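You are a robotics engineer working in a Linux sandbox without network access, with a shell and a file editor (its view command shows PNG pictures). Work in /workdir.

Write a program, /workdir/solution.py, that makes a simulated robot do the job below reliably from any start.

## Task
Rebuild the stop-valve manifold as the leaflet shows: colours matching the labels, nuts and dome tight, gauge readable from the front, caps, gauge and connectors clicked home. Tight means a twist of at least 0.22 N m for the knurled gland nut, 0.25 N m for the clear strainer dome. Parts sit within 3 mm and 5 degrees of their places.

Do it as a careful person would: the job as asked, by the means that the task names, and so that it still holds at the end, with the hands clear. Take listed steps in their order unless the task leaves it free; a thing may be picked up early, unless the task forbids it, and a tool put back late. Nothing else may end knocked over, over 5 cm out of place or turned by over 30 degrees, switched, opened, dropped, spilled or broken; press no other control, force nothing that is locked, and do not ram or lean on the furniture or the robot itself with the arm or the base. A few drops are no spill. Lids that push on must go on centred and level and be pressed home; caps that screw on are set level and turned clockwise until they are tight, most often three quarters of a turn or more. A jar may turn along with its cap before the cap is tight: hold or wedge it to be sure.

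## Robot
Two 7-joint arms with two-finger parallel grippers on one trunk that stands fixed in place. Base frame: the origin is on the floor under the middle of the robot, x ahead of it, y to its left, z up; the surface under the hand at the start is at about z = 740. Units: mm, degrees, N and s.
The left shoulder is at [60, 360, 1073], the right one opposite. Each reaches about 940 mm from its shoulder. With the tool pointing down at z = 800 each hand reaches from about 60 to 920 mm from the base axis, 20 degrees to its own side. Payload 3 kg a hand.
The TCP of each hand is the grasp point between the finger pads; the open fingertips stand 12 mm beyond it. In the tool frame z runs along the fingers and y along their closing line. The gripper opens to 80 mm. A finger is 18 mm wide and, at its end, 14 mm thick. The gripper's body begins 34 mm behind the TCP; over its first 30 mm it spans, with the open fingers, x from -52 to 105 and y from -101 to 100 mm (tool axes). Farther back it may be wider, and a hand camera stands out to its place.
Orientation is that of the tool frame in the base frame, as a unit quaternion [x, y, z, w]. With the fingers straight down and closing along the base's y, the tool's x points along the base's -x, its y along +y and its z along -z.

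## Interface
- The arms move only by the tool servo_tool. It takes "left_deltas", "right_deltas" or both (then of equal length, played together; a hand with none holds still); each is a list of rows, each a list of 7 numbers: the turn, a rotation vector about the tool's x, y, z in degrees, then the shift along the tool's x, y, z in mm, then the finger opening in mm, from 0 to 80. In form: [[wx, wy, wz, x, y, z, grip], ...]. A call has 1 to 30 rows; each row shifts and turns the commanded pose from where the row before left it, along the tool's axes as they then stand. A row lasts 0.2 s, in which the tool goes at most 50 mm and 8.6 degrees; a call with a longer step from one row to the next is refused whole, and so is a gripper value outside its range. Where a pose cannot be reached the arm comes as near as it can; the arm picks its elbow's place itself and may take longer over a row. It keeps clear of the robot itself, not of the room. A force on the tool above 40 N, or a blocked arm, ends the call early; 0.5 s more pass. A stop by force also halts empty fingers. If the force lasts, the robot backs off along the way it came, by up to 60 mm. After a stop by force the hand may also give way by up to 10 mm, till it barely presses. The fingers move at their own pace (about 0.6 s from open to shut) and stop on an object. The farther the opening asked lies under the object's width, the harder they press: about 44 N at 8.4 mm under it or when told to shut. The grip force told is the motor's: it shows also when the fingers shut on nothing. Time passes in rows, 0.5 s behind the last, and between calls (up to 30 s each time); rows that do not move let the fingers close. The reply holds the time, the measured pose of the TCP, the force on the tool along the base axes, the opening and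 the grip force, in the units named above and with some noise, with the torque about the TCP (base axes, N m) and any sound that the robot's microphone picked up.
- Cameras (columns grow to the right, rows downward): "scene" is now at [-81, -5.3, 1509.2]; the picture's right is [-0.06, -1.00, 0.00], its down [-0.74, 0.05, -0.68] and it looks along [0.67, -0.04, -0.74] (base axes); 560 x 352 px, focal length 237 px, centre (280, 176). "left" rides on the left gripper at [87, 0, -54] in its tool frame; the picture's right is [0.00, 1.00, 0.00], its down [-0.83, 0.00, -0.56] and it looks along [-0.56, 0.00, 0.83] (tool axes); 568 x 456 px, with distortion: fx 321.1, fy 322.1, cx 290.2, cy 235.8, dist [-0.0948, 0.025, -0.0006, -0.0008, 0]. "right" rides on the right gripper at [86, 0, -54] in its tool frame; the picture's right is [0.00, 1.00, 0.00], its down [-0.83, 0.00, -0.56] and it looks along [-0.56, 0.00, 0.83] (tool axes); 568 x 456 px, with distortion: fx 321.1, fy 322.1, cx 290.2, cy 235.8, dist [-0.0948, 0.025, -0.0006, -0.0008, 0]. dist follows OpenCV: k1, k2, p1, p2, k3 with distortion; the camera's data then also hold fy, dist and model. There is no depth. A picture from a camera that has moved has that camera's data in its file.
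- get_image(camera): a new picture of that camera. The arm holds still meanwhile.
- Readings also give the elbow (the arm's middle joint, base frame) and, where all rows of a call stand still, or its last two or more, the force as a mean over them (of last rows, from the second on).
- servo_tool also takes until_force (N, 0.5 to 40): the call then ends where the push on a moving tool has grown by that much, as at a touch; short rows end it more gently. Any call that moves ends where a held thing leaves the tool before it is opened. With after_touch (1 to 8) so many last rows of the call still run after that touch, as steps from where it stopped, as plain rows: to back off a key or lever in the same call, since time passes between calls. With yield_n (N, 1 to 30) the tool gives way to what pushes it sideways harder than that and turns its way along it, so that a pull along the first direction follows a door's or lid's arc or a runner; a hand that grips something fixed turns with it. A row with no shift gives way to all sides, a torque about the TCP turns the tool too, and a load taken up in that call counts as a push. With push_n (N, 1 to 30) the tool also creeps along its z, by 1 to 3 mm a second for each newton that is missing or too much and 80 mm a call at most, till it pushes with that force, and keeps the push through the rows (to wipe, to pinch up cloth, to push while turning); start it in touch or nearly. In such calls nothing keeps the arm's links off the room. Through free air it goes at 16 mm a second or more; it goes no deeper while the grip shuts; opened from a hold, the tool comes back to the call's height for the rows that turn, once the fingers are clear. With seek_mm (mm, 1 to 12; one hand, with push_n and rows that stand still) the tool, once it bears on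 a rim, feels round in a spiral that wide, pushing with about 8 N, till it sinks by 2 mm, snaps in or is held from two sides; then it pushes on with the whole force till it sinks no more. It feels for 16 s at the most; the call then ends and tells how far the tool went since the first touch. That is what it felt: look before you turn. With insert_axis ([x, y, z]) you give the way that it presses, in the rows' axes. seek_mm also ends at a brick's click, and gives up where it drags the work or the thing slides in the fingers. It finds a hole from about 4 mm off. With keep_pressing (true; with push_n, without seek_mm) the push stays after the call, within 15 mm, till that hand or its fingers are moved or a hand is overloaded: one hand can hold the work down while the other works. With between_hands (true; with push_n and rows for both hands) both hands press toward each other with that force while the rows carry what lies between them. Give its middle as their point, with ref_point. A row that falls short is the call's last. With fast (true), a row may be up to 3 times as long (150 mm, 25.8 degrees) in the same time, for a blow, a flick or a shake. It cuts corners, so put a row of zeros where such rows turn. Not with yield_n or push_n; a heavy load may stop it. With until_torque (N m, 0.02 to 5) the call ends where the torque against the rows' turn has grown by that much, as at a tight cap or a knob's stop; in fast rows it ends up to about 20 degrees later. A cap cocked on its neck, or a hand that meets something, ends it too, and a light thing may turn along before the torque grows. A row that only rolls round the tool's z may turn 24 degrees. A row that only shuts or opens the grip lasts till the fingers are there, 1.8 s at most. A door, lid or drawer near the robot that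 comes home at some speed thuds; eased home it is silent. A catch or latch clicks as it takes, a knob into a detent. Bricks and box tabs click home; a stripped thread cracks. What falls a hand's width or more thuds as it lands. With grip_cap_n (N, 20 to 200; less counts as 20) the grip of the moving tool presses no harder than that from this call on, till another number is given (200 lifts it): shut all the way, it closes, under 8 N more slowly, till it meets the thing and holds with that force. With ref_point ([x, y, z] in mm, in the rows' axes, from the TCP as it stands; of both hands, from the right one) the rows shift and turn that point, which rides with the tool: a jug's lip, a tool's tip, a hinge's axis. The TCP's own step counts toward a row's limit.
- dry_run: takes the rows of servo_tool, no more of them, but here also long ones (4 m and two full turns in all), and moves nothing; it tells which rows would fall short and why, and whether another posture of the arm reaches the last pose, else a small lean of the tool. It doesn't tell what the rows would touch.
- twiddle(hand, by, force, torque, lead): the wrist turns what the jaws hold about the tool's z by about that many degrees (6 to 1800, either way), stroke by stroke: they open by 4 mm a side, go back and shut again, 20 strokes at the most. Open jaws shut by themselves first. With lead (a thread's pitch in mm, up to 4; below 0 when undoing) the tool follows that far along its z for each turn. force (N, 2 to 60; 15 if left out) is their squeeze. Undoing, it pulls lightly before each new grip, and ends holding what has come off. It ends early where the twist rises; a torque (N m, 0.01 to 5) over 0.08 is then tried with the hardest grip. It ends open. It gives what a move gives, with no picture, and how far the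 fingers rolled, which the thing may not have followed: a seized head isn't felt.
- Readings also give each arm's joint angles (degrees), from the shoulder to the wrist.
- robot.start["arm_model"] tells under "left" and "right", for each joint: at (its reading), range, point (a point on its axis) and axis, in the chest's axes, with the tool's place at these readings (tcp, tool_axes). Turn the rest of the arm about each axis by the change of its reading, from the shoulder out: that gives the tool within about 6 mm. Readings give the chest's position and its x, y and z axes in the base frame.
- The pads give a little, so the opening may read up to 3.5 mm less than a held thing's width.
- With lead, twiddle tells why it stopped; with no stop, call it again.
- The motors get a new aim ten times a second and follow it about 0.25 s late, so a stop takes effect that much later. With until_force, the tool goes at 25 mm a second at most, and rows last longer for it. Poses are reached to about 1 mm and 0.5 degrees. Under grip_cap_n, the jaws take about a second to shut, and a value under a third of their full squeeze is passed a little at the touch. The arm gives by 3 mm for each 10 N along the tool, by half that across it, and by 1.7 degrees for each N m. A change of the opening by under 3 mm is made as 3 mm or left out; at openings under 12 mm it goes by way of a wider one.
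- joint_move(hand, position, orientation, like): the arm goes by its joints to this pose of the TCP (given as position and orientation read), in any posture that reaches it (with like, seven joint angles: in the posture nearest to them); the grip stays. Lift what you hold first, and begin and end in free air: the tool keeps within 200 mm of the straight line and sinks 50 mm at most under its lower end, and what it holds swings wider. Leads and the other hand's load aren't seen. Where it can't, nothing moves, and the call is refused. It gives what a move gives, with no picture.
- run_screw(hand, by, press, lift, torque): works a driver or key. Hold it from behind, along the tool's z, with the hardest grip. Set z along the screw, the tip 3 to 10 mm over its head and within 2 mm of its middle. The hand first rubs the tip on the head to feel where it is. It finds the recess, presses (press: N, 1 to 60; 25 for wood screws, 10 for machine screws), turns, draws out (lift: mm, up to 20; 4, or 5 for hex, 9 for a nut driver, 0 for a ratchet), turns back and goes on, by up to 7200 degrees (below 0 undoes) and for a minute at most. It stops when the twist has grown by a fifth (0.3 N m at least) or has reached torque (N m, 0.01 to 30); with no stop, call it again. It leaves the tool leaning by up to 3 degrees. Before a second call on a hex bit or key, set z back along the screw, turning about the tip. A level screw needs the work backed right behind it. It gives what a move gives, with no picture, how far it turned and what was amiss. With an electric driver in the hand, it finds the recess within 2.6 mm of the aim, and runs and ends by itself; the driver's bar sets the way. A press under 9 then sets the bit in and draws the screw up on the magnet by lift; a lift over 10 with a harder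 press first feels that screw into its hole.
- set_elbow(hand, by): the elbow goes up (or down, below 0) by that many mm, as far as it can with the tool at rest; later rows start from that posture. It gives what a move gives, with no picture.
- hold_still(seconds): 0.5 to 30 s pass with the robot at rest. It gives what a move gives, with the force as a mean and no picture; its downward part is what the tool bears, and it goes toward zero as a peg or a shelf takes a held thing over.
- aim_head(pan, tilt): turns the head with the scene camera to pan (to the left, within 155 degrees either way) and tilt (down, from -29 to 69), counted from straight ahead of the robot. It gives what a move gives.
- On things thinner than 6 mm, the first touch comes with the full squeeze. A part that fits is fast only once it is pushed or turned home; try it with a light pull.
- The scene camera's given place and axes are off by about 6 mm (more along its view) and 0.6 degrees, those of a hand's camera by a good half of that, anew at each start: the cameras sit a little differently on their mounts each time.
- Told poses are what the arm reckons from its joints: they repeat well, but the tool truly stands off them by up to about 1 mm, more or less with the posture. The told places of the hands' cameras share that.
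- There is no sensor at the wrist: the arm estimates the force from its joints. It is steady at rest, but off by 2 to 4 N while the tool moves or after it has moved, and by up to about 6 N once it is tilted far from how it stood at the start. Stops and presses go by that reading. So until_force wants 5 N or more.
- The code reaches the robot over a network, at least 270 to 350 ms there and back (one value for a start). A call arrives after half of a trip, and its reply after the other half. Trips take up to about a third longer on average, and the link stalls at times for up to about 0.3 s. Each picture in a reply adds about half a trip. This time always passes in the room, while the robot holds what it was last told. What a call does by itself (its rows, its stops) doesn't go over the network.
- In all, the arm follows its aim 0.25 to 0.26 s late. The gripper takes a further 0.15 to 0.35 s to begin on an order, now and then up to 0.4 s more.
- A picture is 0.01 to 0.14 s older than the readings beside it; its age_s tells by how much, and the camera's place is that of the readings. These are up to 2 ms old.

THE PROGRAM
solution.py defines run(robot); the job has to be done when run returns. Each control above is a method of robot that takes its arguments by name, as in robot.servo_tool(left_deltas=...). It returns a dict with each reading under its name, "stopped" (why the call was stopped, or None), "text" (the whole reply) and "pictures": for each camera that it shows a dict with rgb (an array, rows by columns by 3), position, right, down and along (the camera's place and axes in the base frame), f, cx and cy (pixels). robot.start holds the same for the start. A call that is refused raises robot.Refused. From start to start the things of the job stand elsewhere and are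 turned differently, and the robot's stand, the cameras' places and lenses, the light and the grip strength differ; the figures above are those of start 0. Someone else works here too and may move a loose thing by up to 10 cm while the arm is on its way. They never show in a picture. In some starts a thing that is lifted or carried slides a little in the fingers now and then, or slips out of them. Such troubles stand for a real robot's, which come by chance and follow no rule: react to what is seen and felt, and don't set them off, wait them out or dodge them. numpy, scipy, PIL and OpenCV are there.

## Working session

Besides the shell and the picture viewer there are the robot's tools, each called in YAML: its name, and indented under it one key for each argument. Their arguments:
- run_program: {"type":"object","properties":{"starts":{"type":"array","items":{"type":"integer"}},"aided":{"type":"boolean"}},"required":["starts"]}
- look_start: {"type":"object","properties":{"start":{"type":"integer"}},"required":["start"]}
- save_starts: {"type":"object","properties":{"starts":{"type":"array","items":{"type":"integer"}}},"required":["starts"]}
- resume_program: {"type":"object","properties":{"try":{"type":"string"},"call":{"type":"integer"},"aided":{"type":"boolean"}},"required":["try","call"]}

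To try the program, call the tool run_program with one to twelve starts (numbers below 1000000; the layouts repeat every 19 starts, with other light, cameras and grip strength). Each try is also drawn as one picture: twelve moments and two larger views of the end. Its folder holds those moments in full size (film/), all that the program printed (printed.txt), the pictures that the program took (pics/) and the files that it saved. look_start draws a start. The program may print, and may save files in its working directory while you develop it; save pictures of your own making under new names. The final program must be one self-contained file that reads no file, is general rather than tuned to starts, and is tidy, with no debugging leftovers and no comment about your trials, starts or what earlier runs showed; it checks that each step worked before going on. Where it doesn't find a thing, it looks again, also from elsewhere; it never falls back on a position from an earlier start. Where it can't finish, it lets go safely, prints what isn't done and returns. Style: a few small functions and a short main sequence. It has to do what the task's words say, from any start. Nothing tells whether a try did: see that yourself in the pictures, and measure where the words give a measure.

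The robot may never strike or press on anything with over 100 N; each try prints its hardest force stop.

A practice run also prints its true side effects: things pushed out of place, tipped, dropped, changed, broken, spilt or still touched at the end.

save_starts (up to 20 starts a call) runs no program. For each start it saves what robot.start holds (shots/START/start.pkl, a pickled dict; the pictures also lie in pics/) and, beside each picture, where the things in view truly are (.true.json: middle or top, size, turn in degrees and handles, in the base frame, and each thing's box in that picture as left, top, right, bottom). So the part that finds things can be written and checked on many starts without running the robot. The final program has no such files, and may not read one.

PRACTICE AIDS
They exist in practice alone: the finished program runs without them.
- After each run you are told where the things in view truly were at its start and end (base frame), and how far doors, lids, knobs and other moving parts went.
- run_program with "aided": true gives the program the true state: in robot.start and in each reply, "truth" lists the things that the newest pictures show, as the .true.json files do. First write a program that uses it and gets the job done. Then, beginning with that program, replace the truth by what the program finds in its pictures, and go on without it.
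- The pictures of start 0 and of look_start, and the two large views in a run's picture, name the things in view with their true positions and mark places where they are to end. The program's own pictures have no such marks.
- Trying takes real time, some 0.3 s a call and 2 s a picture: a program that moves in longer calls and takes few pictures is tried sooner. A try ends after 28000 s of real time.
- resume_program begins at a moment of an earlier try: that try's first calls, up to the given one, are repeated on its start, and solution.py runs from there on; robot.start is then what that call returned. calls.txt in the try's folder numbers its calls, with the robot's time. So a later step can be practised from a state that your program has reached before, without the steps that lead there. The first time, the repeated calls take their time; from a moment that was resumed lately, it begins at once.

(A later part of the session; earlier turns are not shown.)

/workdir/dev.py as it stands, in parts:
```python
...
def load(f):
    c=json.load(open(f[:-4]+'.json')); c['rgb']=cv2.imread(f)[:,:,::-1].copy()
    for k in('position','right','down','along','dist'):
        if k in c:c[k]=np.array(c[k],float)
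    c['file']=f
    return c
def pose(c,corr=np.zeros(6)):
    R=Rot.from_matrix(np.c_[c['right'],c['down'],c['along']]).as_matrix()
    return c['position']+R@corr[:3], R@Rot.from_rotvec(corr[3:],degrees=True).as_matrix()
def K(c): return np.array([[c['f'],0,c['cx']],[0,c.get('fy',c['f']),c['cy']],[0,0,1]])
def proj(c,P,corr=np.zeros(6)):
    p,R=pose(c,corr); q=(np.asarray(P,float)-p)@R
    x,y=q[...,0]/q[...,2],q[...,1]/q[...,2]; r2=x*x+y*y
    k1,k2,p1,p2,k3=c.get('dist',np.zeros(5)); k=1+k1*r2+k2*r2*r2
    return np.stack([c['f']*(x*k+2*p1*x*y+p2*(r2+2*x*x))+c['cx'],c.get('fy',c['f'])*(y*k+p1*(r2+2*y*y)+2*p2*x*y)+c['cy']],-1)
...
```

run_program:
  starts: [11,12,13,14,15,16,17,18]
  aided: true

```text
start 11: the program ran to its end; ended at 105 s after 76 calls; force stops 0; side effects: none; picture: runs/012_start11/film.png
truly, at the start (base frame, mm): red valve cartridge middle [804.0, 58.0, 767.0], turned 80.0 degrees; black handwheel middle [448.0, -165.0, 746.0], turned -49.0 degrees; blue valve cartridge middle [443.0, 121.0, 767.0], turned 128.0 degrees; black handwheel middle [446.0, -235.0, 746.0], turned 1.0 degrees; green valve cartridge middle [715.0, 155.0, 767.0], turned -37.0 degrees; black handwheel middle [607.0, -377.0, 746.0], turned -95.0 degrees; orange sealing ring middle [686.0, -348.0, 744.0], turned -83.0 degrees; gauze strainer middle [440.0, 48.0, 768.0], turned 21.0 degrees; knurled gland nut middle [543.0, 142.0, 747.0], turned -17.0 degrees; red index cap middle [513.0, -122.0, 747.0], turned -96.0 degrees; white hose connector middle [736.0, -93.0, 771.0], turned -90.0 degrees; knurled gland nut middle [602.0, 125.0, 747.0], turned -90.0 degrees; blue index cap middle [506.0, -198.0, 747.0], turned -83.0 degrees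; white hose connector middle [735.0, -143.0, 771.0], turned -90.0 degrees; knurled gland nut middle [664.0, 131.0, 747.0], turned -88.0 degrees; green index cap middle [470.0, -54.0, 747.0], turned -90.0 degrees
truly, at the end (base frame, mm): red valve cartridge middle [804.0, 58.0, 767.0], turned 80.0 degrees; black handwheel middle [448.0, -165.0, 746.0], turned -49.0 degrees; blue valve cartridge middle [443.0, 121.0, 767.0], turned 128.0 degrees; black handwheel middle [446.0, -235.0, 746.0], turned 1.0 degrees; green valve cartridge middle [715.0, 155.0, 767.0], turned -37.0 degrees; black handwheel middle [607.0, -377.0, 746.0], turned -95.0 degrees; orange sealing ring middle [686.0, -348.0, 744.0], turned -83.0 degrees; gauze strainer middle [440.0, 48.0, 768.0], turned 21.0 degrees; knurled gland nut middle [543.0, 142.0, 747.0], turned -17.0 degrees; red index cap middle [513.0, -122.0, 747.0], turned -96.0 degrees; white hose connector middle [736.0, -93.0, 771.0], turned -90.0 degrees; knurled gland nut middle [602.0, 125.0, 747.0], turned -90.0 degrees; blue index cap middle [506.0, -198.0, 747.0], turned -83.0 degrees; white hose connector middle [735.0, -143.0, 771.0], turned -90.0 degrees; knurled gland nut middle [664.0, 131.0, 747.0], turned -88.0 degrees; green index cap middle [470.0, -54.0, 747.0], turned -90.0 degrees

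start 12: the program ran to its end; ended at 100 s after 76 calls; force stops 0; side effects: none; picture: runs/012_start12/film.png
truly, at the start (base frame, mm): red valve cartridge middle [466.0, -100.0, 767.0], turned -101.0 degrees; black handwheel middle [480.0, -261.0, 746.0], turned -168.0 degrees; blue valve cartridge middle [789.0, 78.0, 767.0], turned 25.0 degrees; black handwheel middle [428.0, -22.0, 746.0], turned 63.0 degrees; green valve cartridge middle [676.0, -283.0, 767.0], turned 8.0 degrees; black handwheel middle [564.0, -283.0, 746.0], turned 117.0 degrees; orange sealing ring middle [734.0, -279.0, 744.0], turned -79.0 degrees; gauze strainer middle [858.0, 258.0, 768.0], turned -104.0 degrees; knurled gland nut middle [403.0, 124.0, 747.0], turned -51.0 degrees; red index cap middle [505.0, -26.0, 747.0], turned -68.0 degrees; white hose connector middle [748.0, -2.0, 771.0], turned -90.0 degrees; knurled gland nut middle [509.0, 191.0, 747.0], turned -105.0 degrees; blue index cap middle [483.0, 21.0, 747.0], turned 168.0 degrees; white hose connector middle [748.0, -52.0, 771.0], turned -90.0 degrees; knurled gland nut middle [597.0, 248.0, 747.0], turned -104.0 degrees; green index cap middle [517.0, 69.0, 747.0], turned 118.0 degrees
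truly, at the end (base frame, mm): red valve cartridge middle [466.0, -100.0, 767.0], turned -101.0 degrees; black handwheel middle [480.0, -261.0, 746.0], turned -168.0 degrees; blue valve cartridge middle [789.0, 78.0, 767.0], turned 25.0 degrees; black handwheel middle [428.0, -22.0, 746.0], turned 63.0 degrees; green valve cartridge middle [676.0, -283.0, 767.0], turned 8.0 degrees; black handwheel middle [564.0, -283.0, 746.0], turned 117.0 degrees; orange sealing ring middle [734.0, -279.0, 744.0], turned -79.0 degrees; gauze strainer middle [858.0, 258.0, 768.0], turned -104.0 degrees; knurled gland nut middle [403.0, 124.0, 747.0], turned -51.0 degrees; red index cap middle [505.0, -26.0, 747.0], turned -68.0 degrees; white hose connector middle [748.0, -2.0, 771.0], turned -90.0 degrees; knurled gland nut middle [509.0, 191.0, 747.0], turned -105.0 degrees; blue index cap middle [483.0, 21.0, 747.0], turned 168.0 degrees; white hose connector middle [748.0, -52.0, 771.0], turned -90.0 degrees; knurled gland nut middle [597.0, 248.0, 747.0], turned -104.0 degrees; green index cap middle [517.0, 69.0, 747.0], turned 118.0 degrees

start 13: the program ran to its end; ended at 105 s after 76 calls; force stops 0; side effects: none; picture: runs/012_start13/film.png
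truly, at the start (base frame, mm): red valve cartridge middle [463.0, 113.0, 767.0], turned -179.0 degrees; black handwheel middle [515.0, -305.0, 746.0], turned -134.0 degrees; blue valve cartridge middle [628.0, 165.0, 767.0], turned 2.0 degrees; black handwheel middle [431.0, -72.0, 746.0], turned -86.0 degrees; green valve cartridge middle [799.0, -79.0, 767.0], turned -166.0 degrees; black handwheel middle [406.0, -149.0, 746.0], turned -29.0 degrees; orange sealing ring middle [721.0, -336.0, 744.0], turned 43.0 degrees; gauze strainer middle [642.0, 223.0, 768.0], turned 172.0 degrees; knurled gland nut middle [471.0, 162.0, 747.0], turned -96.0 degrees; red index cap middle [528.0, -182.0, 747.0], turned -91.0 degrees; white hose connector middle [748.0, -52.0, 771.0], turned -90.0 degrees; knurled gland nut middle [581.0, 167.0, 747.0], turned -95.0 degrees; blue index cap middle [493.0, -69.0, 747.0], turned -83.0 degrees; white hose connector middle [748.0, -102.0, 771.0], turned -90.0 degrees; knurled gland nut middle [681.0, 165.0, 747.0], turned -118.0 degrees; green index cap middle [484.0, -127.0, 747.0], turned -83.0 degrees
truly, at the end (base frame, mm): red valve cartridge middle [463.0, 113.0, 767.0], turned -179.0 degrees; black handwheel middle [515.0, -305.0, 746.0], turned -134.0 degrees; blue valve cartridge middle [628.0, 165.0, 767.0], turned 2.0 degrees; black handwheel middle [431.0, -72.0, 746.0], turned -86.0 degrees; green valve cartridge middle [799.0, -79.0, 767.0], turned -166.0 degrees; black handwheel middle [406.0, -149.0, 746.0], turned -29.0 degrees; orange sealing ring middle [721.0, -336.0, 744.0], turned 43.0 degrees; gauze strainer middle [642.0, 223.0, 768.0], turned 172.0 degrees; knurled gland nut middle [471.0, 162.0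, 747.0], turned -96.0 degrees; red index cap middle [528.0, -182.0, 747.0], turned -91.0 degrees; white hose connector middle [748.0, -52.0, 771.0], turned -90.0 degrees; knurled gland nut middle [581.0, 167.0, 747.0], turned -95.0 degrees; blue index cap middle [493.0, -69.0, 747.0], turned -83.0 degrees; white hose connector middle [748.0, -102.0, 771.0], turned -90.0 degrees; knurled gland nut middle [681.0, 165.0, 747.0], turned -118.0 degrees; green index cap middle [484.0, -127.0, 747.0], turned -83.0 degrees

start 14: the program ran to its end; ended at 99 s after 76 calls; force stops 0; side effects: none; picture: runs/012_start14/film.png
truly, at the start (base frame, mm): red valve cartridge middle [489.0, 91.0, 767.0], turned -162.0 degrees; black handwheel middle [456.0, -165.0, 746.0], turned 20.0 degrees; blue valve cartridge middle [741.0, 79.0, 772.0], turned -90.0 degrees; black handwheel middle [498.0, -262.0, 746.0], turned -153.0 degrees; green valve cartridge middle [803.0, -8.0, 767.0], turned 91.0 degrees; black handwheel middle [634.0, -289.0, 746.0], turned 116.0 degrees; orange sealing ring middle [786.0, -332.0, 744.0], turned -34.0 degrees; gauze strainer middle [804.0, 118.0, 768.0], turned -111.0 degrees; knurled gland nut middle [511.0, 151.0, 747.0], turned 141.0 degrees; red index cap middle [521.0, 36.0, 747.0], turned -86.0 degrees; white hose connector middle [740.0, -71.0, 771.0], turned -90.0 degrees; knurled gland nut middle [608.0, 184.0, 747.0], turned -102.0 degrees; white hose connector middle [740.0, -121.0, 771.0], turned -90.0 degrees; knurled gland nut middle [675.0, 188.0, 747.0], turned -82.0 degrees; green index cap middle [495.0, -30.0, 747.0], turned -107.0 degrees; white hose connector middle [740.0, -171.0, 771.0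], turned -90.0 degrees
truly, at the end (base frame, mm): red valve cartridge middle [489.0, 91.0, 767.0], turned -162.0 degrees; black handwheel middle [456.0, -165.0, 746.0], turned 20.0 degrees; blue valve cartridge middle [741.0, 79.0, 772.0], turned -90.0 degrees; black handwheel middle [498.0, -262.0, 746.0], turned -153.0 degrees; green valve cartridge middle [803.0, -8.0, 767.0], turned 91.0 degrees; black handwheel middle [634.0, -289.0, 746.0], turned 116.0 degrees; orange sealing ring middle [786.0, -332.0, 744.0], turned -34.0 degrees; gauze strainer middle [804.0, 118.0, 768.0], turned -111.0 degrees; knurled gland nut middle [511.0, 151.0, 747.0], turned 141.0 degrees; red index cap middle [521.0, 36.0, 747.0], turned -86.0 degrees; white hose connector middle [740.0, -71.0, 771.0], turned -90.0 degrees; knurled gland nut middle [608.0, 184.0, 747.0], turned -102.0 degrees; blue index cap middle [454.0, -84.0, 747.0], turned -76.0 degrees; white hose connector middle [740.0, -121.0, 771.0], turned -90.0 degrees; knurled gland nut middle [675.0, 188.0, 747.0], turned -82.0 degrees; green index cap middle [495.0, -30.0, 747.0], turned -107.0 degrees

start 15: the program ran to its end; ended at 100 s after 76 calls; force stops 0; side effects: none; picture: runs/012_start15/film.png
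truly, at the start (base frame, mm): red valve cartridge middle [503.0, -97.0, 767.0], turned 144.0 degrees; black handwheel middle [420.0, -161.0, 746.0], turned -40.0 degrees; blue valve cartridge middle [857.0, 61.0, 767.0], turned 157.0 degrees; black handwheel middle [463.0, -313.0, 746.0], turned 12.0 degrees; green valve cartridge middle [557.0, 42.0, 767.0], turned 104.0 degrees; black handwheel middle [598.0, -278.0, 746.0], turned 83.0 degrees; orange sealing ring middle [770.0, -334.0, 744.0], turned -89.0 degrees; gauze strainer middle [424.0, 38.0, 768.0], turned -133.0 degrees; knurled gland nut middle [592.0, 190.0, 747.0], turned -90.0 degrees; red index cap middle [545.0, -42.0, 747.0], turned -93.0 degrees; white hose connector middle [798.0, -52.0, 771.0], turned -90.0 degrees; knurled gland nut middle [553.0, 119.0, 747.0], turned -68.0 degrees; blue index cap middle [567.0, -188.0, 747.0], turned -87.0 degrees; white hose connector middle [798.0, -102.0, 771.0], turned -90.0 degrees; knurled gland nut middle [702.0, 190.0, 747.0], turned 63.0 degrees; green index cap middle [499.0, -53.0, 747.0], turned -103.0 degrees
truly, at the end (base frame, mm): red valve cartridge middle [503.0, -97.0, 767.0], turned 144.0 degrees; black handwheel middle [420.0, -161.0, 746.0], turned -40.0 degrees; blue valve cartridge middle [857.0, 61.0, 767.0], turned 157.0 degrees; black handwheel middle [463.0, -313.0, 746.0], turned 12.0 degrees; green valve cartridge middle [557.0, 42.0, 767.0], turned 104.0 degrees; black handwheel middle [598.0, -278.0, 746.0], turned 83.0 degrees; orange sealing ring middle [770.0, -334.0, 744.0], turned -89.0 degrees; gauze strainer middle [424.0, 38.0, 768.0], turned -133.0 degrees; knurled gland nut middle [592.0, 190.0, 747.0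], turned -90.0 degrees; red index cap middle [545.0, -42.0, 747.0], turned -93.0 degrees; white hose connector middle [798.0, -52.0, 771.0], turned -90.0 degrees; knurled gland nut middle [553.0, 119.0, 747.0], turned -68.0 degrees; blue index cap middle [567.0, -188.0, 747.0], turned -87.0 degrees; white hose connector middle [798.0, -102.0, 771.0], turned -90.0 degrees; knurled gland nut middle [702.0, 190.0, 747.0], turned 63.0 degrees; green index cap middle [499.0, -53.0, 747.0], turned -103.0 degrees

start 16: the program ran to its end; ended at 100 s after 76 calls; force stops 0; side effects: none; picture: runs/012_start16/film.png
truly, at the start (base frame, mm): red valve cartridge middle [573.0, -109.0, 767.0], turned 95.0 degrees; black handwheel middle [484.0, -103.0, 746.0], turned 156.0 degrees; blue valve cartridge middle [549.0, 344.0, 767.0], turned -104.0 degrees; black handwheel middle [709.0, -96.0, 746.0], turned -159.0 degrees; green valve cartridge middle [802.0, 5.0, 767.0], turned -175.0 degrees; black handwheel middle [460.0, 107.0, 746.0], turned 102.0 degrees; orange sealing ring middle [424.0, 26.0, 744.0], turned -5.0 degrees; gauze strainer middle [422.0, 322.0, 768.0], turned 115.0 degrees; knurled gland nut middle [486.0, 315.0, 747.0], turned -86.0 degrees; red index cap middle [489.0, 160.0, 747.0], turned -96.0 degrees; white hose connector middle [748.0, 148.0, 771.0], turned -90.0 degrees; knurled gland nut middle [578.0, 401.0, 747.0], turned -92.0 degrees; blue index cap middle [522.0, 22.0, 747.0], turned -87.0 degrees; white hose connector middle [748.0, 98.0, 771.0], turned -90.0 degrees; knurled gland nut middle [677.0, 351.0, 747.0], turned -98.0 degrees; green index cap middle [520.0, 110.0, 747.0], turned 82.0 degrees
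truly, at the end (base frame, mm): red valve cartridge middle [573.0, -109.0, 767.0], turned 95.0 degrees; black handwheel middle [484.0, -103.0, 746.0], turned 156.0 degrees; blue valve cartridge middle [549.0, 344.0, 767.0], turned -104.0 degrees; black handwheel middle [709.0, -96.0, 746.0], turned -159.0 degrees; green valve cartridge middle [802.0, 5.0, 767.0], turned -175.0 degrees; black handwheel middle [460.0, 107.0, 746.0], turned 102.0 degrees; orange sealing ring middle [424.0, 26.0, 744.0], turned -5.0 degrees; gauze strainer middle [422.0, 322.0, 768.0], turned 115.0 degrees; knurled gland nut middle [486.0, 315.0, 747.0], turned -86.0 degrees; red index cap middle [489.0, 160.0, 747.0], turned -96.0 degrees; white hose connector middle [748.0, 148.0, 771.0], turned -90.0 degrees; knurled gland nut middle [578.0, 401.0, 747.0], turned -92.0 degrees; blue index cap middle [522.0, 22.0, 747.0], turned -87.0 degrees; white hose connector middle [748.0, 98.0, 771.0], turned -90.0 degrees; knurled gland nut middle [677.0, 351.0, 747.0], turned -98.0 degrees; green index cap middle [520.0, 110.0, 747.0], turned 82.0 degrees

start 17: the program ran to its end; ended at 106 s after 76 calls; force stops 0; side effects: none; picture: runs/012_start17/film.png
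truly, at the start (base frame, mm): red valve cartridge middle [746.0, 201.0, 767.0], turned 103.0 degrees; black handwheel middle [497.0, -191.0, 746.0], turned -54.0 degrees; blue valve cartridge middle [895.0, 178.0, 767.0], turned 161.0 degrees; black handwheel middle [528.0, -313.0, 746.0], turned 29.0 degrees; green valve cartridge middle [804.0, 115.0, 767.0], turned 11.0 degrees; black handwheel middle [771.0, -340.0, 746.0], turned -133.0 degrees; orange sealing ring middle [650.0, -301.0, 744.0], turned 121.0 degrees; gauze strainer middle [353.0, 54.0, 768.0], turned 85.0 degrees; knurled gland nut middle [523.0, 167.0, 747.0], turned 104.0 degrees; red index cap middle [501.0, -49.0, 747.0], turned -111.0 degrees; white hose connector middle [743.0, -68.0, 771.0], turned -92.0 degrees; knurled gland nut middle [605.0, 163.0, 747.0], turned -87.0 degrees; blue index cap middle [451.0, -60.0, 747.0], turned -67.0 degrees; white hose connector middle [741.0, -118.0, 771.0], turned -92.0 degrees; knurled gland nut middle [686.0, 154.0, 747.0], turned -178.0 degrees; green index cap middle [502.0, 14.0, 747.0], turned -92.0 degrees
truly, at the end (base frame, mm): red valve cartridge middle [746.0, 201.0, 767.0], turned 103.0 degrees; black handwheel middle [497.0, -191.0, 746.0], turned -54.0 degrees; blue valve cartridge middle [895.0, 178.0, 767.0], turned 161.0 degrees; black handwheel middle [528.0, -313.0, 746.0], turned 29.0 degrees; green valve cartridge middle [804.0, 115.0, 767.0], turned 11.0 degrees; black handwheel middle [771.0, -340.0, 746.0], turned -133.0 degrees; orange sealing ring middle [650.0, -301.0, 744.0], turned 121.0 degrees; gauze strainer middle [353.0, 54.0, 768.0], turned 85.0 degrees; knurled gland nut middle [523.0, 167.0, 747.0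], turned 104.0 degrees; red index cap middle [501.0, -49.0, 747.0], turned -111.0 degrees; white hose connector middle [743.0, -68.0, 771.0], turned -92.0 degrees; knurled gland nut middle [605.0, 163.0, 747.0], turned -87.0 degrees; blue index cap middle [451.0, -60.0, 747.0], turned -67.0 degrees; white hose connector middle [741.0, -118.0, 771.0], turned -92.0 degrees; knurled gland nut middle [686.0, 154.0, 747.0], turned -178.0 degrees; green index cap middle [502.0, 14.0, 747.0], turned -92.0 degrees

start 18: the program ran to its end; ended at 102 s after 76 calls; force stops 0; side effects: none; picture: runs/012_start18/film.png
truly, at the start (base frame, mm): red valve cartridge middle [845.0, -21.0, 767.0], turned 38.0 degrees; black handwheel middle [829.0, -398.0, 746.0], turned -110.0 degrees; blue valve cartridge middle [472.0, 25.0, 767.0], turned -144.0 degrees; black handwheel middle [439.0, -286.0, 746.0], turned 106.0 degrees; green valve cartridge middle [568.0, 4.0, 767.0], turned -76.0 degrees; black handwheel middle [722.0, -385.0, 746.0], turned 167.0 degrees; orange sealing ring middle [924.0, -364.0, 744.0], turned 173.0 degrees; gauze strainer middle [855.0, 40.0, 768.0], turned 13.0 degrees; knurled gland nut middle [570.0, 105.0, 747.0], turned -171.0 degrees; red index cap middle [519.0, -65.0, 747.0], turned -78.0 degrees; white hose connector middle [791.0, -118.0, 771.0], turned -92.0 degrees; knurled gland nut middle [630.0, 100.0, 747.0], turned -88.0 degrees; blue index cap middle [513.0, -149.0, 747.0], turned -150.0 degrees; white hose connector middle [789.0, -168.0, 771.0], turned -92.0 degrees; knurled gland nut middle [714.0, 127.0, 747.0], turned -103.0 degrees; green index cap middle [566.0, -71.0, 747.0], turned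 -64.0 degrees
truly, at the end (base frame, mm): red valve cartridge middle [845.0, -21.0, 767.0], turned 38.0 degrees; black handwheel middle [829.0, -398.0, 746.0], turned -110.0 degrees; blue valve cartridge middle [472.0, 25.0, 767.0], turned -144.0 degrees; black handwheel middle [439.0, -286.0, 746.0], turned 106.0 degrees; green valve cartridge middle [568.0, 4.0, 767.0], turned -76.0 degrees; black handwheel middle [722.0, -385.0, 746.0], turned 167.0 degrees; orange sealing ring middle [924.0, -364.0, 744.0], turned 173.0 degrees; gauze strainer middle [855.0, 40.0, 768.0], turned 13.0 degrees; knurled gland nut middle [570.0, 105.0, 747.0], turned -171.0 degrees; red index cap middle [519.0, -65.0, 747.0], turned -78.0 degrees; white hose connector middle [791.0, -118.0, 771.0], turned -92.0 degrees; knurled gland nut middle [630.0, 100.0, 747.0], turned -88.0 degrees; blue index cap middle [513.0, -149.0, 747.0], turned -150.0 degrees; white hose connector middle [789.0, -168.0, 771.0], turned -92.0 degrees; knurled gland nut middle [714.0, 127.0, 747.0], turned -103.0 degrees; green index cap middle [566.0, -71.0, 747.0], turned -64.0 degrees
```

```bash
cd /workdir && cat > data.py <<'EOF'
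import glob,pickle,json,re,numpy as np,cv2
def folder(s): return [d for d in glob.glob('/workdir/runs/01[012]_start*') if d.endswith('start%d'%s)][0]
def survey(s):
    d=folder(s); S=pickle.load(open(d+'/survey.pkl','rb'))
    fs=[f for f in sorted(glob.glob(d+'/pics/*.png')) if not f.split('/')[-1].startswith('000') and 'scene' not in f]
    assert len(fs)==len(S['log'])
    T={}
    for f,l in zip(fs,S['log']):
        l['pic']['rgb']=cv2.imread(f)[:,:,::-1].copy(); l['file']=f
        for t in l['truth']: T[(t['name'],tuple(t['centre']))]=t
    for t in S['scene_truth']: T[(t['name'],tuple(t['centre']))]=t
    return S['log'],list(T.values()),S['model']
EOF
python3 - <<'EOF'
import sys; sys.path.insert(0,'/workdir')
from data import *
import collections
log,T,m=survey(3)
print({k:v for k,v in log[0]['pic'].items() if k!='rgb'})
for s in (3,16):
    log,T,m=survey(s)
    for t in sorted(T,key=lambda t:t['name']):
        if not any(k in t['name'] for k in('cartridge','handwheel','index','gland','connector')): print(s,t['name'],t['centre'],t['size'],t['yaw'],t['foot_top_z'])
ims=[]
for s in (0,3,5,8,11,14):
    log,T,m=survey(s)
    for i in (0,20):
        im=log[i]['pic']['rgb'][::-1,::-1,::-1]
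        ims.append(cv2.resize(np.hstack([im[30:150,80:190],im[30:150,370:480]]),None,fx=2.6,fy=2.6,interpolation=cv2.INTER_CUBIC))
cv2.imwrite('/workdir/pics/m1.png',np.vstack([np.hstack(ims[i:i+3]) for i in range(0,12,3)]))
EOF
```

```text
{'position': array([ 324.1,  349.5, 1083.3]), 'right': array([1.e-04, 1.e+00, 5.e-04]), 'down': array([ 8.260e-01, -4.000e-04,  5.637e-01]), 'along': array([ 5.637e-01,  3.000e-04, -8.260e-01]), 'f': 321.1, 'cx': 290.2, 'cy': 235.8, 'fy': 322.1, 'dist': array([-0.0948,  0.025 , -0.0006, -0.0008,  0.    ]), 'model': 'radial', 'age_s': 0.091}
3 gauze strainer [505.0, -33.0, 768.0] [26.0, 26.0, 56.0] -92.0 [740.0, 796.0]
3 orange sealing ring [780.0, -341.0, 744.0] [52.0, 52.0, 8.0] -76.0 [740.0, 748.0]
16 gauze strainer [422.0, 322.0, 768.0] [26.0, 26.0, 56.0] 115.0 [740.0, 796.0]
16 orange sealing ring [424.0, 26.0, 744.0] [52.0, 52.0, 8.0] -5.0 [740.0, 748.0]
```

View /workdir/pics/m1.png

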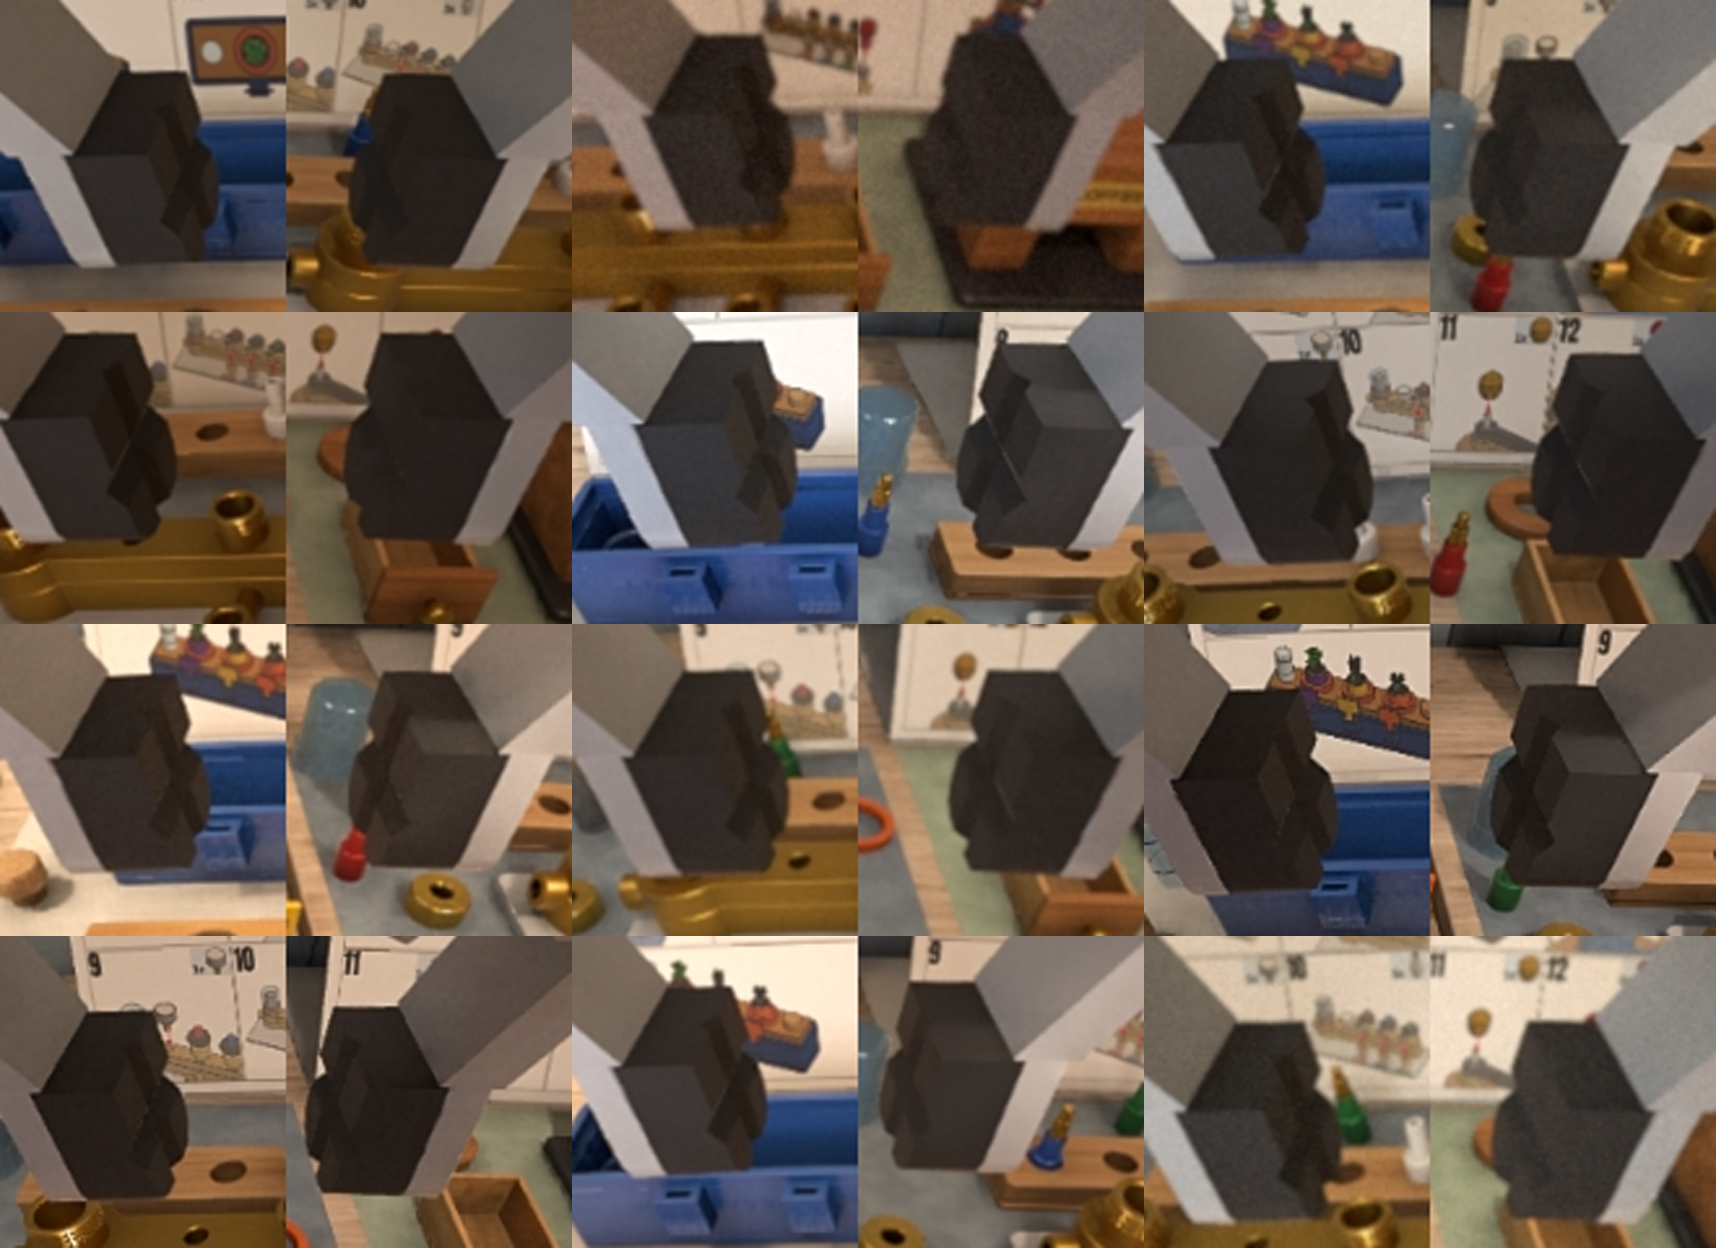

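```bash
cd /workdir && cat > c1.py <<'EOF'
from data import *
from dev import *
import itertools,time
def calibrate(cs):
    sift=cv2.SIFT_create(1200,contrastThreshold=0.015,enable_precise_upscale=True)
    ft=[]
    for c in cs:
        k,d=sift.detectAndCompute(cv2.cvtColor(c['rgb'],cv2.COLOR_RGB2GRAY),None)
        uv=np.array([p.pt for p in k])
        n=cv2.undistortPointsIter(uv.reshape(-1,1,2),K(c),c['dist'],None,None,(3,30,1e-9))[:,0]
        n=np.c_[n,np.ones(len(n))]; n/=np.linalg.norm(n,axis=1)[:,None]
        ft.append((n,d,uv))
    P=np.array([pose(c)[0] for c in cs]); Rm=np.array([pose(c)[1] for c in cs])
    def gap(x,I,J,a,b):
        Rx=Rm@Rot.from_rotvec(x[3:],degrees=True).as_matrix(); Px=P+Rm@x[:3]
        d=np.einsum('nij,nj->ni',Rx[I],a); e=np.einsum('nij,nj->ni',Rx[J],b); base=Px[J]-Px[I]
        n=np.cross(d,e); s=np.linalg.norm(n,axis=1)+1e-9; n/=s[:,None]
        t=np.sum(np.cross(base,e)*n,1)/s; u=np.sum(np.cross(base,d)*n,1)/s
        return np.sum(n*base,1)/np.hypot(t,u)*321,t,u,s,Px[I]+d*t[:,None]
    M=[]
    for i,j in itertools.combinations(range(len(cs)),2):
        m=np.array([(a.queryIdx,a.trainIdx) for a,b in cv2.BFMatcher().knnMatch(ft[i][1],ft[j][1],k=2) if a.distance<.7*b.distance])
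        if len(m)<10: continue
        q=(np.full(len(m),i),np.full(len(m),j),ft[i][0][m[:,0]],ft[j][0][m[:,1]])
        g,t,u,s,X=gap(np.zeros(6),*q)
        ok=(abs(g)<8)&(t>120)&(u>120)&(s>.08)&(np.linalg.norm(q[2]-q[3],axis=1)>.01)
        if ok.sum()>8: M.append([v[ok][:80] for v in q])
    q=[np.concatenate(v) for v in zip(*M)]
    r=least_squares(lambda x:gap(x,*q)[0],np.zeros(6),loss='cauchy',f_scale=.3)
    X=gap(r.x,*q)[4]; z=X[(abs(r.fun)<.4)&(abs(X[:,2]-740)<3),2]
    return r.x,len(q[0]),np.median(abs(r.fun)),np.median(z),np.sqrt(np.diag(np.linalg.inv(r.jac.T@r.jac)))*.3
if __name__=='__main__':
    out={}
    for s in range(19):
        log,T,m=survey(s)
        for h in('left','right'):
            t=time.time(); x,n,med,z,sd=calibrate([l['pic'] for l in log if l['hand']==h]); out[s,h]=x
            print(s,h[0],x.round(2),n,round(med,2),round(z,2),sd.round(2)[:3],round(time.time()-t,1))
    pickle.dump(out,open('mounts.pkl','wb'))
EOF
python3 c1.py
```

```text
0 l [ 1.08  0.75 -3.18 -0.32 -0.07 -0.2 ] 9232 0.13 740.01 [0.04 0.05 0.05] 3.7
0 r [ 1.75 -2.74 -3.81  0.39 -0.14  0.03] 8233 0.17 740.6 [0.05 0.06 0.06] 3.6
1 l [ 1.58 -0.27  5.4   0.11  0.06  0.03] 7641 0.18 739.7 [0.06 0.07 0.07] 3.5
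1 r [ 0.9   1.74  3.69 -0.37  0.25  0.02] 8522 0.14 740.23 [0.04 0.05 0.06] 3.5
2 l [ 0.38 -1.93  3.75 -0.07  0.09 -0.55] 8933 0.17 739.43 [0.05 0.06 0.07] 3.8
2 r [-1.68  0.4  -3.23 -0.43  0.36 -0.14] 9989 0.15 740.83 [0.04 0.05 0.06] 3.6
3 l [-2.89  0.71  0.4  -0.23 -0.06 -0.32] 8634 0.18 739.38 [0.05 0.07 0.07] 3.7
3 r [-3.27 -0.94  3.28  0.26  0.12 -0.06] 9460 0.19 740.53 [0.05 0.06 0.06] 3.7
4 l [-0.75  0.19  4.01 -0.2   0.05 -0.31] 8831 0.16 739.97 [0.05 0.06 0.07] 3.6
4 r [ 0.15 -1.71  8.16 -0.25  0.12  0.25] 6940 0.16 740.21 [0.05 0.07 0.08] 3.7
5 l [ 2.71 -0.55  1.88 -0.07  0.1   0.06] 7602 0.18 740.19 [0.05 0.06 0.07] 3.6
5 r [3.26 1.18 1.83 0.06 0.58 0.27] 9373 0.16 740.58 [0.05 0.05 0.06] 3.7
6 l [ 0.97 -0.5  -2.31 -0.1   0.07 -0.49] 8805 0.16 739.72 [0.05 0.06 0.06] 3.6
6 r [ 3.6   0.82 -4.39  0.13 -0.23 -0.22] 9371 0.15 740.4 [0.05 0.06 0.06] 3.8
7 l [ 0.2  -0.66 -0.48  0.25 -0.14 -0.06] 8526 0.16 739.02 [0.05 0.06 0.07] 3.5
7 r [-1.91  0.83 -0.49  0.13 -0.27  0.12] 6899 0.14 740.53 [0.05 0.06 0.07] 3.5
8 l [ 0.16 -1.1  -1.82 -0.22 -0.01  0.27] 7686 0.15 739.94 [0.06 0.07 0.07] 3.5
8 r [ 1.67  1.03  1.73 -0.08  0.21 -0.  ] 9970 0.13 740.82 [0.04 0.05 0.05] 3.7
9 l [ 2.19 -2.72  7.14 -0.14 -0.05 -0.02] 6946 0.16 740.12 [0.05 0.07 0.07] 3.6
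9 r [ 0.85  0.49 -2.03 -0.47 -0.05  0.38] 9372 0.16 740.53 [0.05 0.06 0.07] 3.7
10 l [ 0.68  2.03 -2.55 -0.01  0.29  0.04] 7130 0.14 739.98 [0.06 0.07 0.08] 3.6
10 r [ 0.05 -1.35  5.8  -0.21  0.04  0.18] 9190 0.14 740.54 [0.04 0.05 0.06] 3.4
11 l [-0.02  3.28  0.88  0.29 -0.24  0.3 ] 6381 0.16 739.74 [0.07 0.08 0.08] 3.5
11 r [-1.76 -0.29 -5.04 -0.27 -0.6   0.04] 8170 0.2 740.43 [0.06 0.08 0.09] 3.6
12 l [-1.22  3.   -7.72 -0.1   0.19  0.22] 9110 0.17 740.18 [0.05 0.06 0.07] 3.5
12 r [-0.95 -4.08 -7.35 -0.09  0.26 -0.17] 9885 0.2 739.63 [0.05 0.06 0.07] 3.8
13 l [-1.26  0.85 -1.63 -0.46 -0.17 -0.06] 8627 0.14 739.95 [0.05 0.06 0.07] 3.6
13 r [ 0.89 -1.    0.49 -0.08  0.38 -0.57] 8306 0.15 739.89 [0.05 0.06 0.07] 3.8
14 l [-4.09 -2.92 -5.95  0.21  0.26 -0.05] 8851 0.16 739.46 [0.05 0.06 0.07] 3.6
14 r [-0.98  3.8   0.67 -0.2  -0.   -0.07] 9452 0.16 740.09 [0.05 0.06 0.07] 3.7
15 l [-2.08  0.58  3.36 -0.22  0.18 -0.13] 7230 0.15 739.61 [0.05 0.06 0.07] 3.7
15 r [ 1.32  4.07 -0.07  0.31  0.17 -0.38] 10021 0.16 740.3 [0.04 0.05 0.05] 3.9
16 l [-1.79  0.48 -0.04  0.19  0.35 -0.15] 8945 0.15 739.78 [0.05 0.06 0.07] 3.6
16 r [ 3.03  0.33 -0.54 -0.08 -0.05 -0.26] 9067 0.16 740.55 [0.05 0.06 0.07] 3.8
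17 l [ 1.66  0.62 -0.36  0.27  0.1   0.07] 7386 0.16 739.19 [0.06 0.07 0.08] 3.7
17 r [ 1.46 -2.94 -0.79  0.29  0.22 -0.37] 7339 0.18 740.5 [0.05 0.06 0.08] 3.5
18 l [-2.11 -1.97 -4.85  0.08 -0.1  -0.1 ] 7593 0.16 739.9 [0.06 0.07 0.07] 3.7
18 r [-1.94 -2.89  4.51  0.21  0.3   0.17] 8188 0.16 740.86 [0.05 0.05 0.06] 3.6
```

```bash
cd /workdir && cat > c2.py <<'EOF'
from data import *
from dev import *
from scipy.ndimage import map_coordinates
mounts=pickle.load(open('mounts.pkl','rb'))
def lines():
    P=[];T=[];I=[]
    for s in(1,-1):
        for k,(a,b) in enumerate((((9,50,-3.5),(9,50,9.5)),((7,50,-5.5),(-7,50,-5.5)),((-9,49,-5.5),(-9,43,-5.5)),((9,43,11.5),(9,49,11.5)))):
            a=np.array(a)*[1,s,1];b=np.array(b)*[1,s,1]
            P.append(np.linspace(a,b,8));T.append(np.tile((b-a)/np.linalg.norm(b-a),(8,1)));I+=[k]*8
    return np.vstack(P),np.vstack(T),np.array(I)
P,T,I=lines(); D=[];ims=[];RES=[]
for s in range(19):
    log,_,m=survey(s)
    for h in('left','right'):
        L=[l for l in log if l['hand']==h]; im=np.mean([l['pic']['rgb'] for l in L],0).mean(2); l=L[0]; c=l['pic']
        W=l['pos']+P@l['rot'].T; Tw=T@l['rot'].T
        x=mounts[s,h].copy()
        for it in range(3):
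            uv=proj(c,W,x); t=proj(c,W+Tw,x)-uv; t/=np.linalg.norm(t,axis=1)[:,None]; n=t[:,::-1]*[1,-1]
            o=np.arange(-5,5.01,.25); q=uv[:,None]+n[:,None]*o[None,:,None]
            v=map_coordinates(cv2.GaussianBlur(im,(0,0),.7),[q[...,1],q[...,0]],order=3); g=abs(np.gradient(v,axis=1))
            w=np.maximum(g-.5*g.max(1,keepdims=True),0); off=(w*o).sum(1)/w.sum(1); tgt=uv+n*off[:,None]
            r=least_squares(lambda y:np.sum((proj(c,W,np.r_[y,x[3:]])-tgt)*n,1),x[:3],loss='soft_l1',f_scale=.5); x[:3]=r.x
        R=l['rot'].T@pose(c)[1]
        D.append(R@(x[:3]-mounts[s,h][:3])); RES.append(r.fun.reshape(8,8).mean(1))
        print(s,h[0],D[-1].round(2),RES[-1].round(2), np.mean([k['rot'].T@(k['pic']['position']-k['pos']) for k in L],0).round(2), np.mean([k['gap'] for k in L]).round(2))
D=np.array(D)
print(D[::2].mean(0),D[::2].std(0),D[1::2].mean(0),D[1::2].std(0)); print(np.mean(RES,0).round(2),np.std(RES,0).round(2))
EOF
python3 c2.py | tail -16
```

```text
12 l [ 2.21  1.49 -1.36] [ 2.2   0.47  0.22  3.75 -2.29 -0.46 -0.06 -3.78] [ 87.37  -0.44 -53.48] 80.0
12 r [ 2.87  1.07 -2.77] [ 2.27  0.48  0.02  3.38 -2.24 -0.47 -0.27 -3.65] [ 8.609e+01 -5.000e-02 -5.407e+01] 80.0
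13 l [ 1.82 -0.74 -1.41] [ 2.41  0.51  0.15  3.7  -2.6  -0.52 -0.09 -3.53] [ 87.17   0.62 -53.49] 80.0
13 r [ 2.06  1.05 -1.28] [ 2.53  0.52  0.16  3.4  -2.24 -0.51 -0.02 -3.87] [ 86.47  -0.59 -53.95] 80.0
14 l [ 2.58 -1.01 -1.94] [ 2.36  0.49  0.12  3.29 -2.63 -0.5  -0.11 -3.37] [ 87.06   0.48 -53.42] 80.2
14 r [ 2.76  0.66 -1.6 ] [ 2.33  0.48  0.13  4.02 -2.24 -0.49 -0.06 -4.2 ] [ 86.46  -0.44 -53.89] 80.2
15 l [ 2.1  -1.6  -1.48] [ 2.18  0.53  0.05  3.74 -2.8  -0.55 -0.1  -3.4 ] [ 87.06   0.95 -53.38] 80.1
15 r [ 3.3   0.44 -0.75] [ 2.31  0.49  0.07  3.91 -2.24 -0.48 -0.12 -3.93] [ 86.6   -0.78 -54.07] 80.1
16 l [ 2.81 -1.22 -1.28] [ 2.12  0.49 -0.05  4.07 -2.63 -0.52 -0.3  -3.63] [ 86.65   0.76 -53.45] 80.0
16 r [ 2.55  0.58 -1.13] [ 2.46  0.53 -0.05  3.6  -2.44 -0.51 -0.27 -3.5 ] [ 86.83  -0.52 -53.86] 80.0
17 l [ 1.95  0.74 -1.43] [ 2.12  0.5  -0.14  4.25 -2.36 -0.51 -0.36 -3.8 ] [ 87.22  -0.85 -53.44] 80.0
17 r [ 3.16 -0.76 -0.47] [ 1.29  0.78 -0.11  2.42 -0.29 -0.79  0.81  2.55] [ 86.02   0.3  -54.11] 80.0
18 l [-0.63  0.25  0.66] [ 0.27  0.35 -0.23  0.53 -3.39 -1.64 -0.71 -4.04] [ 86.2    0.97 -53.47] 80.1
18 r [ 1.55  0.65 -0.04] [ 2.24  0.55  0.01  3.36 -2.45 -0.57 -0.13 -3.48] [ 87.08  -0.47 -54.15] 80.1
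[ 2.29336732  0.05611886 -1.13831256] [0.93534188 0.86080614 0.57133041] [ 2.38437006  0.20267167 -0.7598067 ] [0.81579929 0.53201921 0.63157702]
[ 2.18  0.51  0.05  3.54 -2.36 -0.58 -0.13 -3.43] [0.47 0.06 0.22 0.84 0.5  0.26 0.28 1.12]
```

```bash
cd /workdir && python3 - <<'EOF'
from data import *
from dev import *
np.set_printoptions(suppress=True,linewidth=200)
log,_,m=survey(15)
for l in log[:18:2]+log[18::3]:
    R=l['rot'].T@pose(l['pic'])[1]
    print(l['hand'],l['pos'],(l['rot'].T@(l['pic']['position']-l['pos'])).round(2),Rot.from_matrix(R).as_euler('xyz',degrees=True).round(2),l['joints'])
print(m['left'])
mounts=pickle.load(open('mounts.pkl','rb'))
ims=[]
for s,h in((15,'left'),(12,'left')):
    log,_,m=survey(s); L=[l for l in log if l['hand']==h]; im=np.mean([l['pic']['rgb'] for l in L],0); l=L[0]; c=l['pic']
    big=cv2.resize((255*(im/255)**.6).astype(np.uint8)[:,:,::-1],None,fx=5,fy=5,interpolation=cv2.INTER_CUBIC)
    for sg in(1,-1):
        for a,b in (((9,50,-5.5),(9,50,11.5)),((9,50,-5.5),(-9,50,-5.5)),((-9,50,-5.5),(-9,40,-5.5)),((9,40,11.5),(9,54,11.5))):
            uv=proj(c,l['pos']+(np.array([a,b])*[1,sg,1])@l['rot'].T,mounts[s,h])*5+2
            cv2.line(big,tuple(uv[0].astype(int).tolist()),tuple(uv[1].astype(int).tolist()),(0,255,0),1)
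    big=big[::-1,::-1]; ims.append(np.hstack([big[0:750,150:1000],big[0:750,1800:2650]]))
cv2.imwrite('pics/m1.png',np.vstack(ims))
EOF
```

```text
left [ 409.5  349.6 1030. ] [ 87.    1.1 -53.3] [-34.27   0.03  89.99] [4.2, -33.0, -2.5, 157.0, -1.7, 56.0, 3.0]
left [ 410.5  209.9 1029.8] [ 87.    1.3 -53.5] [-34.27   0.01  89.97] [12.9, -26.9, 10.1, 152.0, 5.6, 54.7, 18.7]
left [ 410.7   70.  1030.2] [ 87.    1.2 -53.3] [-34.27  -0.02  89.97] [17.5, -14.0, 21.5, 139.5, 6.3, 53.7, 34.8]
left [ 699.1    1.  1030. ] [ 87.1   1.  -53.4] [-34.26   0.01  89.96] [17.4, 37.7, 17.4, 71.4, -11.0, 72.5, 34.7]
left [ 700.4  140.  1030.2] [ 86.9    0.77 -53.5 ] [-34.27   0.02  90.08] [6.0, 25.4, 15.6, 90.5, -7.3, 65.1, 23.3]
left [ 700.6  279.5 1029.6] [ 87.1   1.  -53.4] [-34.27   0.02  89.97] [-3.5, 19.2, 12.1, 99.3, -4.4, 61.9, 10.0]
left [699.3 150.  979.8] [ 87.85  -0.28 -53.1 ] [-34.29   0.07  89.94] [-1.0, 28.3, 22.6, 95.1, -12.4, 58.9, -44.4]
left [600.2  60.4 959.6] [ 86.97   0.9  -53.21] [-34.32   0.02  90.  ] [12.5, 33.2, 16.6, 87.1, 2.5, 82.8, 27.6]
left [600.1  -0.1 980.7] [ 86.36   1.   -53.32] [-34.2   -0.05  90.04] [28.2, 22.4, 6.2, 101.7, -2.7, 55.8, 95.4]
right [ 410.  -350.7 1029.9] [ 86.52  -1.02 -54.12] [-34.25   0.08  90.12] [0.3, -32.8, 1.2, 156.8, 0.7, 56.1, 0.6]
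right [ 410.5 -140.3 1030.6] [ 86.48  -0.9  -53.85] [-34.34   0.03  89.93] [11.6, -21.9, 20.0, 146.8, 9.1, 53.9, 25.2]
right [ 699.8   -0.3 1030.1] [ 86.49  -0.73 -54.14] [-34.28   0.09  90.  ] [15.0, 38.3, 21.0, 71.1, -13.7, 72.7, 35.8]
right [ 700.4 -210.2 1030.5] [ 86.3   -0.87 -54.  ] [-34.2   -0.01  90.02] [-2.3, 22.0, 18.0, 95.8, -7.7, 63.5, 17.7]
right [ 699.8 -150.   979.8] [ 87.44  -0.16 -54.29] [-34.26   0.    90.03] [-5.8, 29.5, 28.4, 94.9, -15.7, 59.4, -42.8]
right [599.6 -59.8 930. ] [ 86.12  -0.9  -54.03] [-34.25   0.13  90.05] [15.6, 18.1, 14.1, 121.3, -23.3, 29.7, 47.8]
{'at': [12.16, 5.09, 7.4, 119.45, -0.79, 55.49, 19.99], 'range': [[-164.0, 164.0], [-99.0, 99.0], [-164.0, 164.0], [6.0, 174.0], [-164.0, 164.0], [-33.0, 179.0], [-209.0, 119.0]], 'point': [[60.0, 360.0, 0.0], [60.0, 360.0, 0.0], [87.4, 354.1, 314.8], [164.8, 326.5, 307.5], [506.6, 203.5, 158.0], [506.6, 203.5, 158.0], [589.3, 173.5, 51.1]], 'axis': [[0.0, 0.0, -1.0], [0.2107, 0.9776, 0.0], [-0.0867, 0.0187, -0.9961], [0.3343, 0.9424, -0.0114], [-0.7746, 0.2816, 0.5663], [0.3416, 0.9398, -0.0001], [-0.0003, 0.0002, 1.0]], 'slides': [False, False, False, False, False, False, False], 'tcp': [589.3, 173.4, -48.9], 'tool_axes': [[-1.0, -0.0002, -0.0003], [-0.0002, 1.0, -0.0002], [0.0003, -0.0002, -1.0]]}
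```

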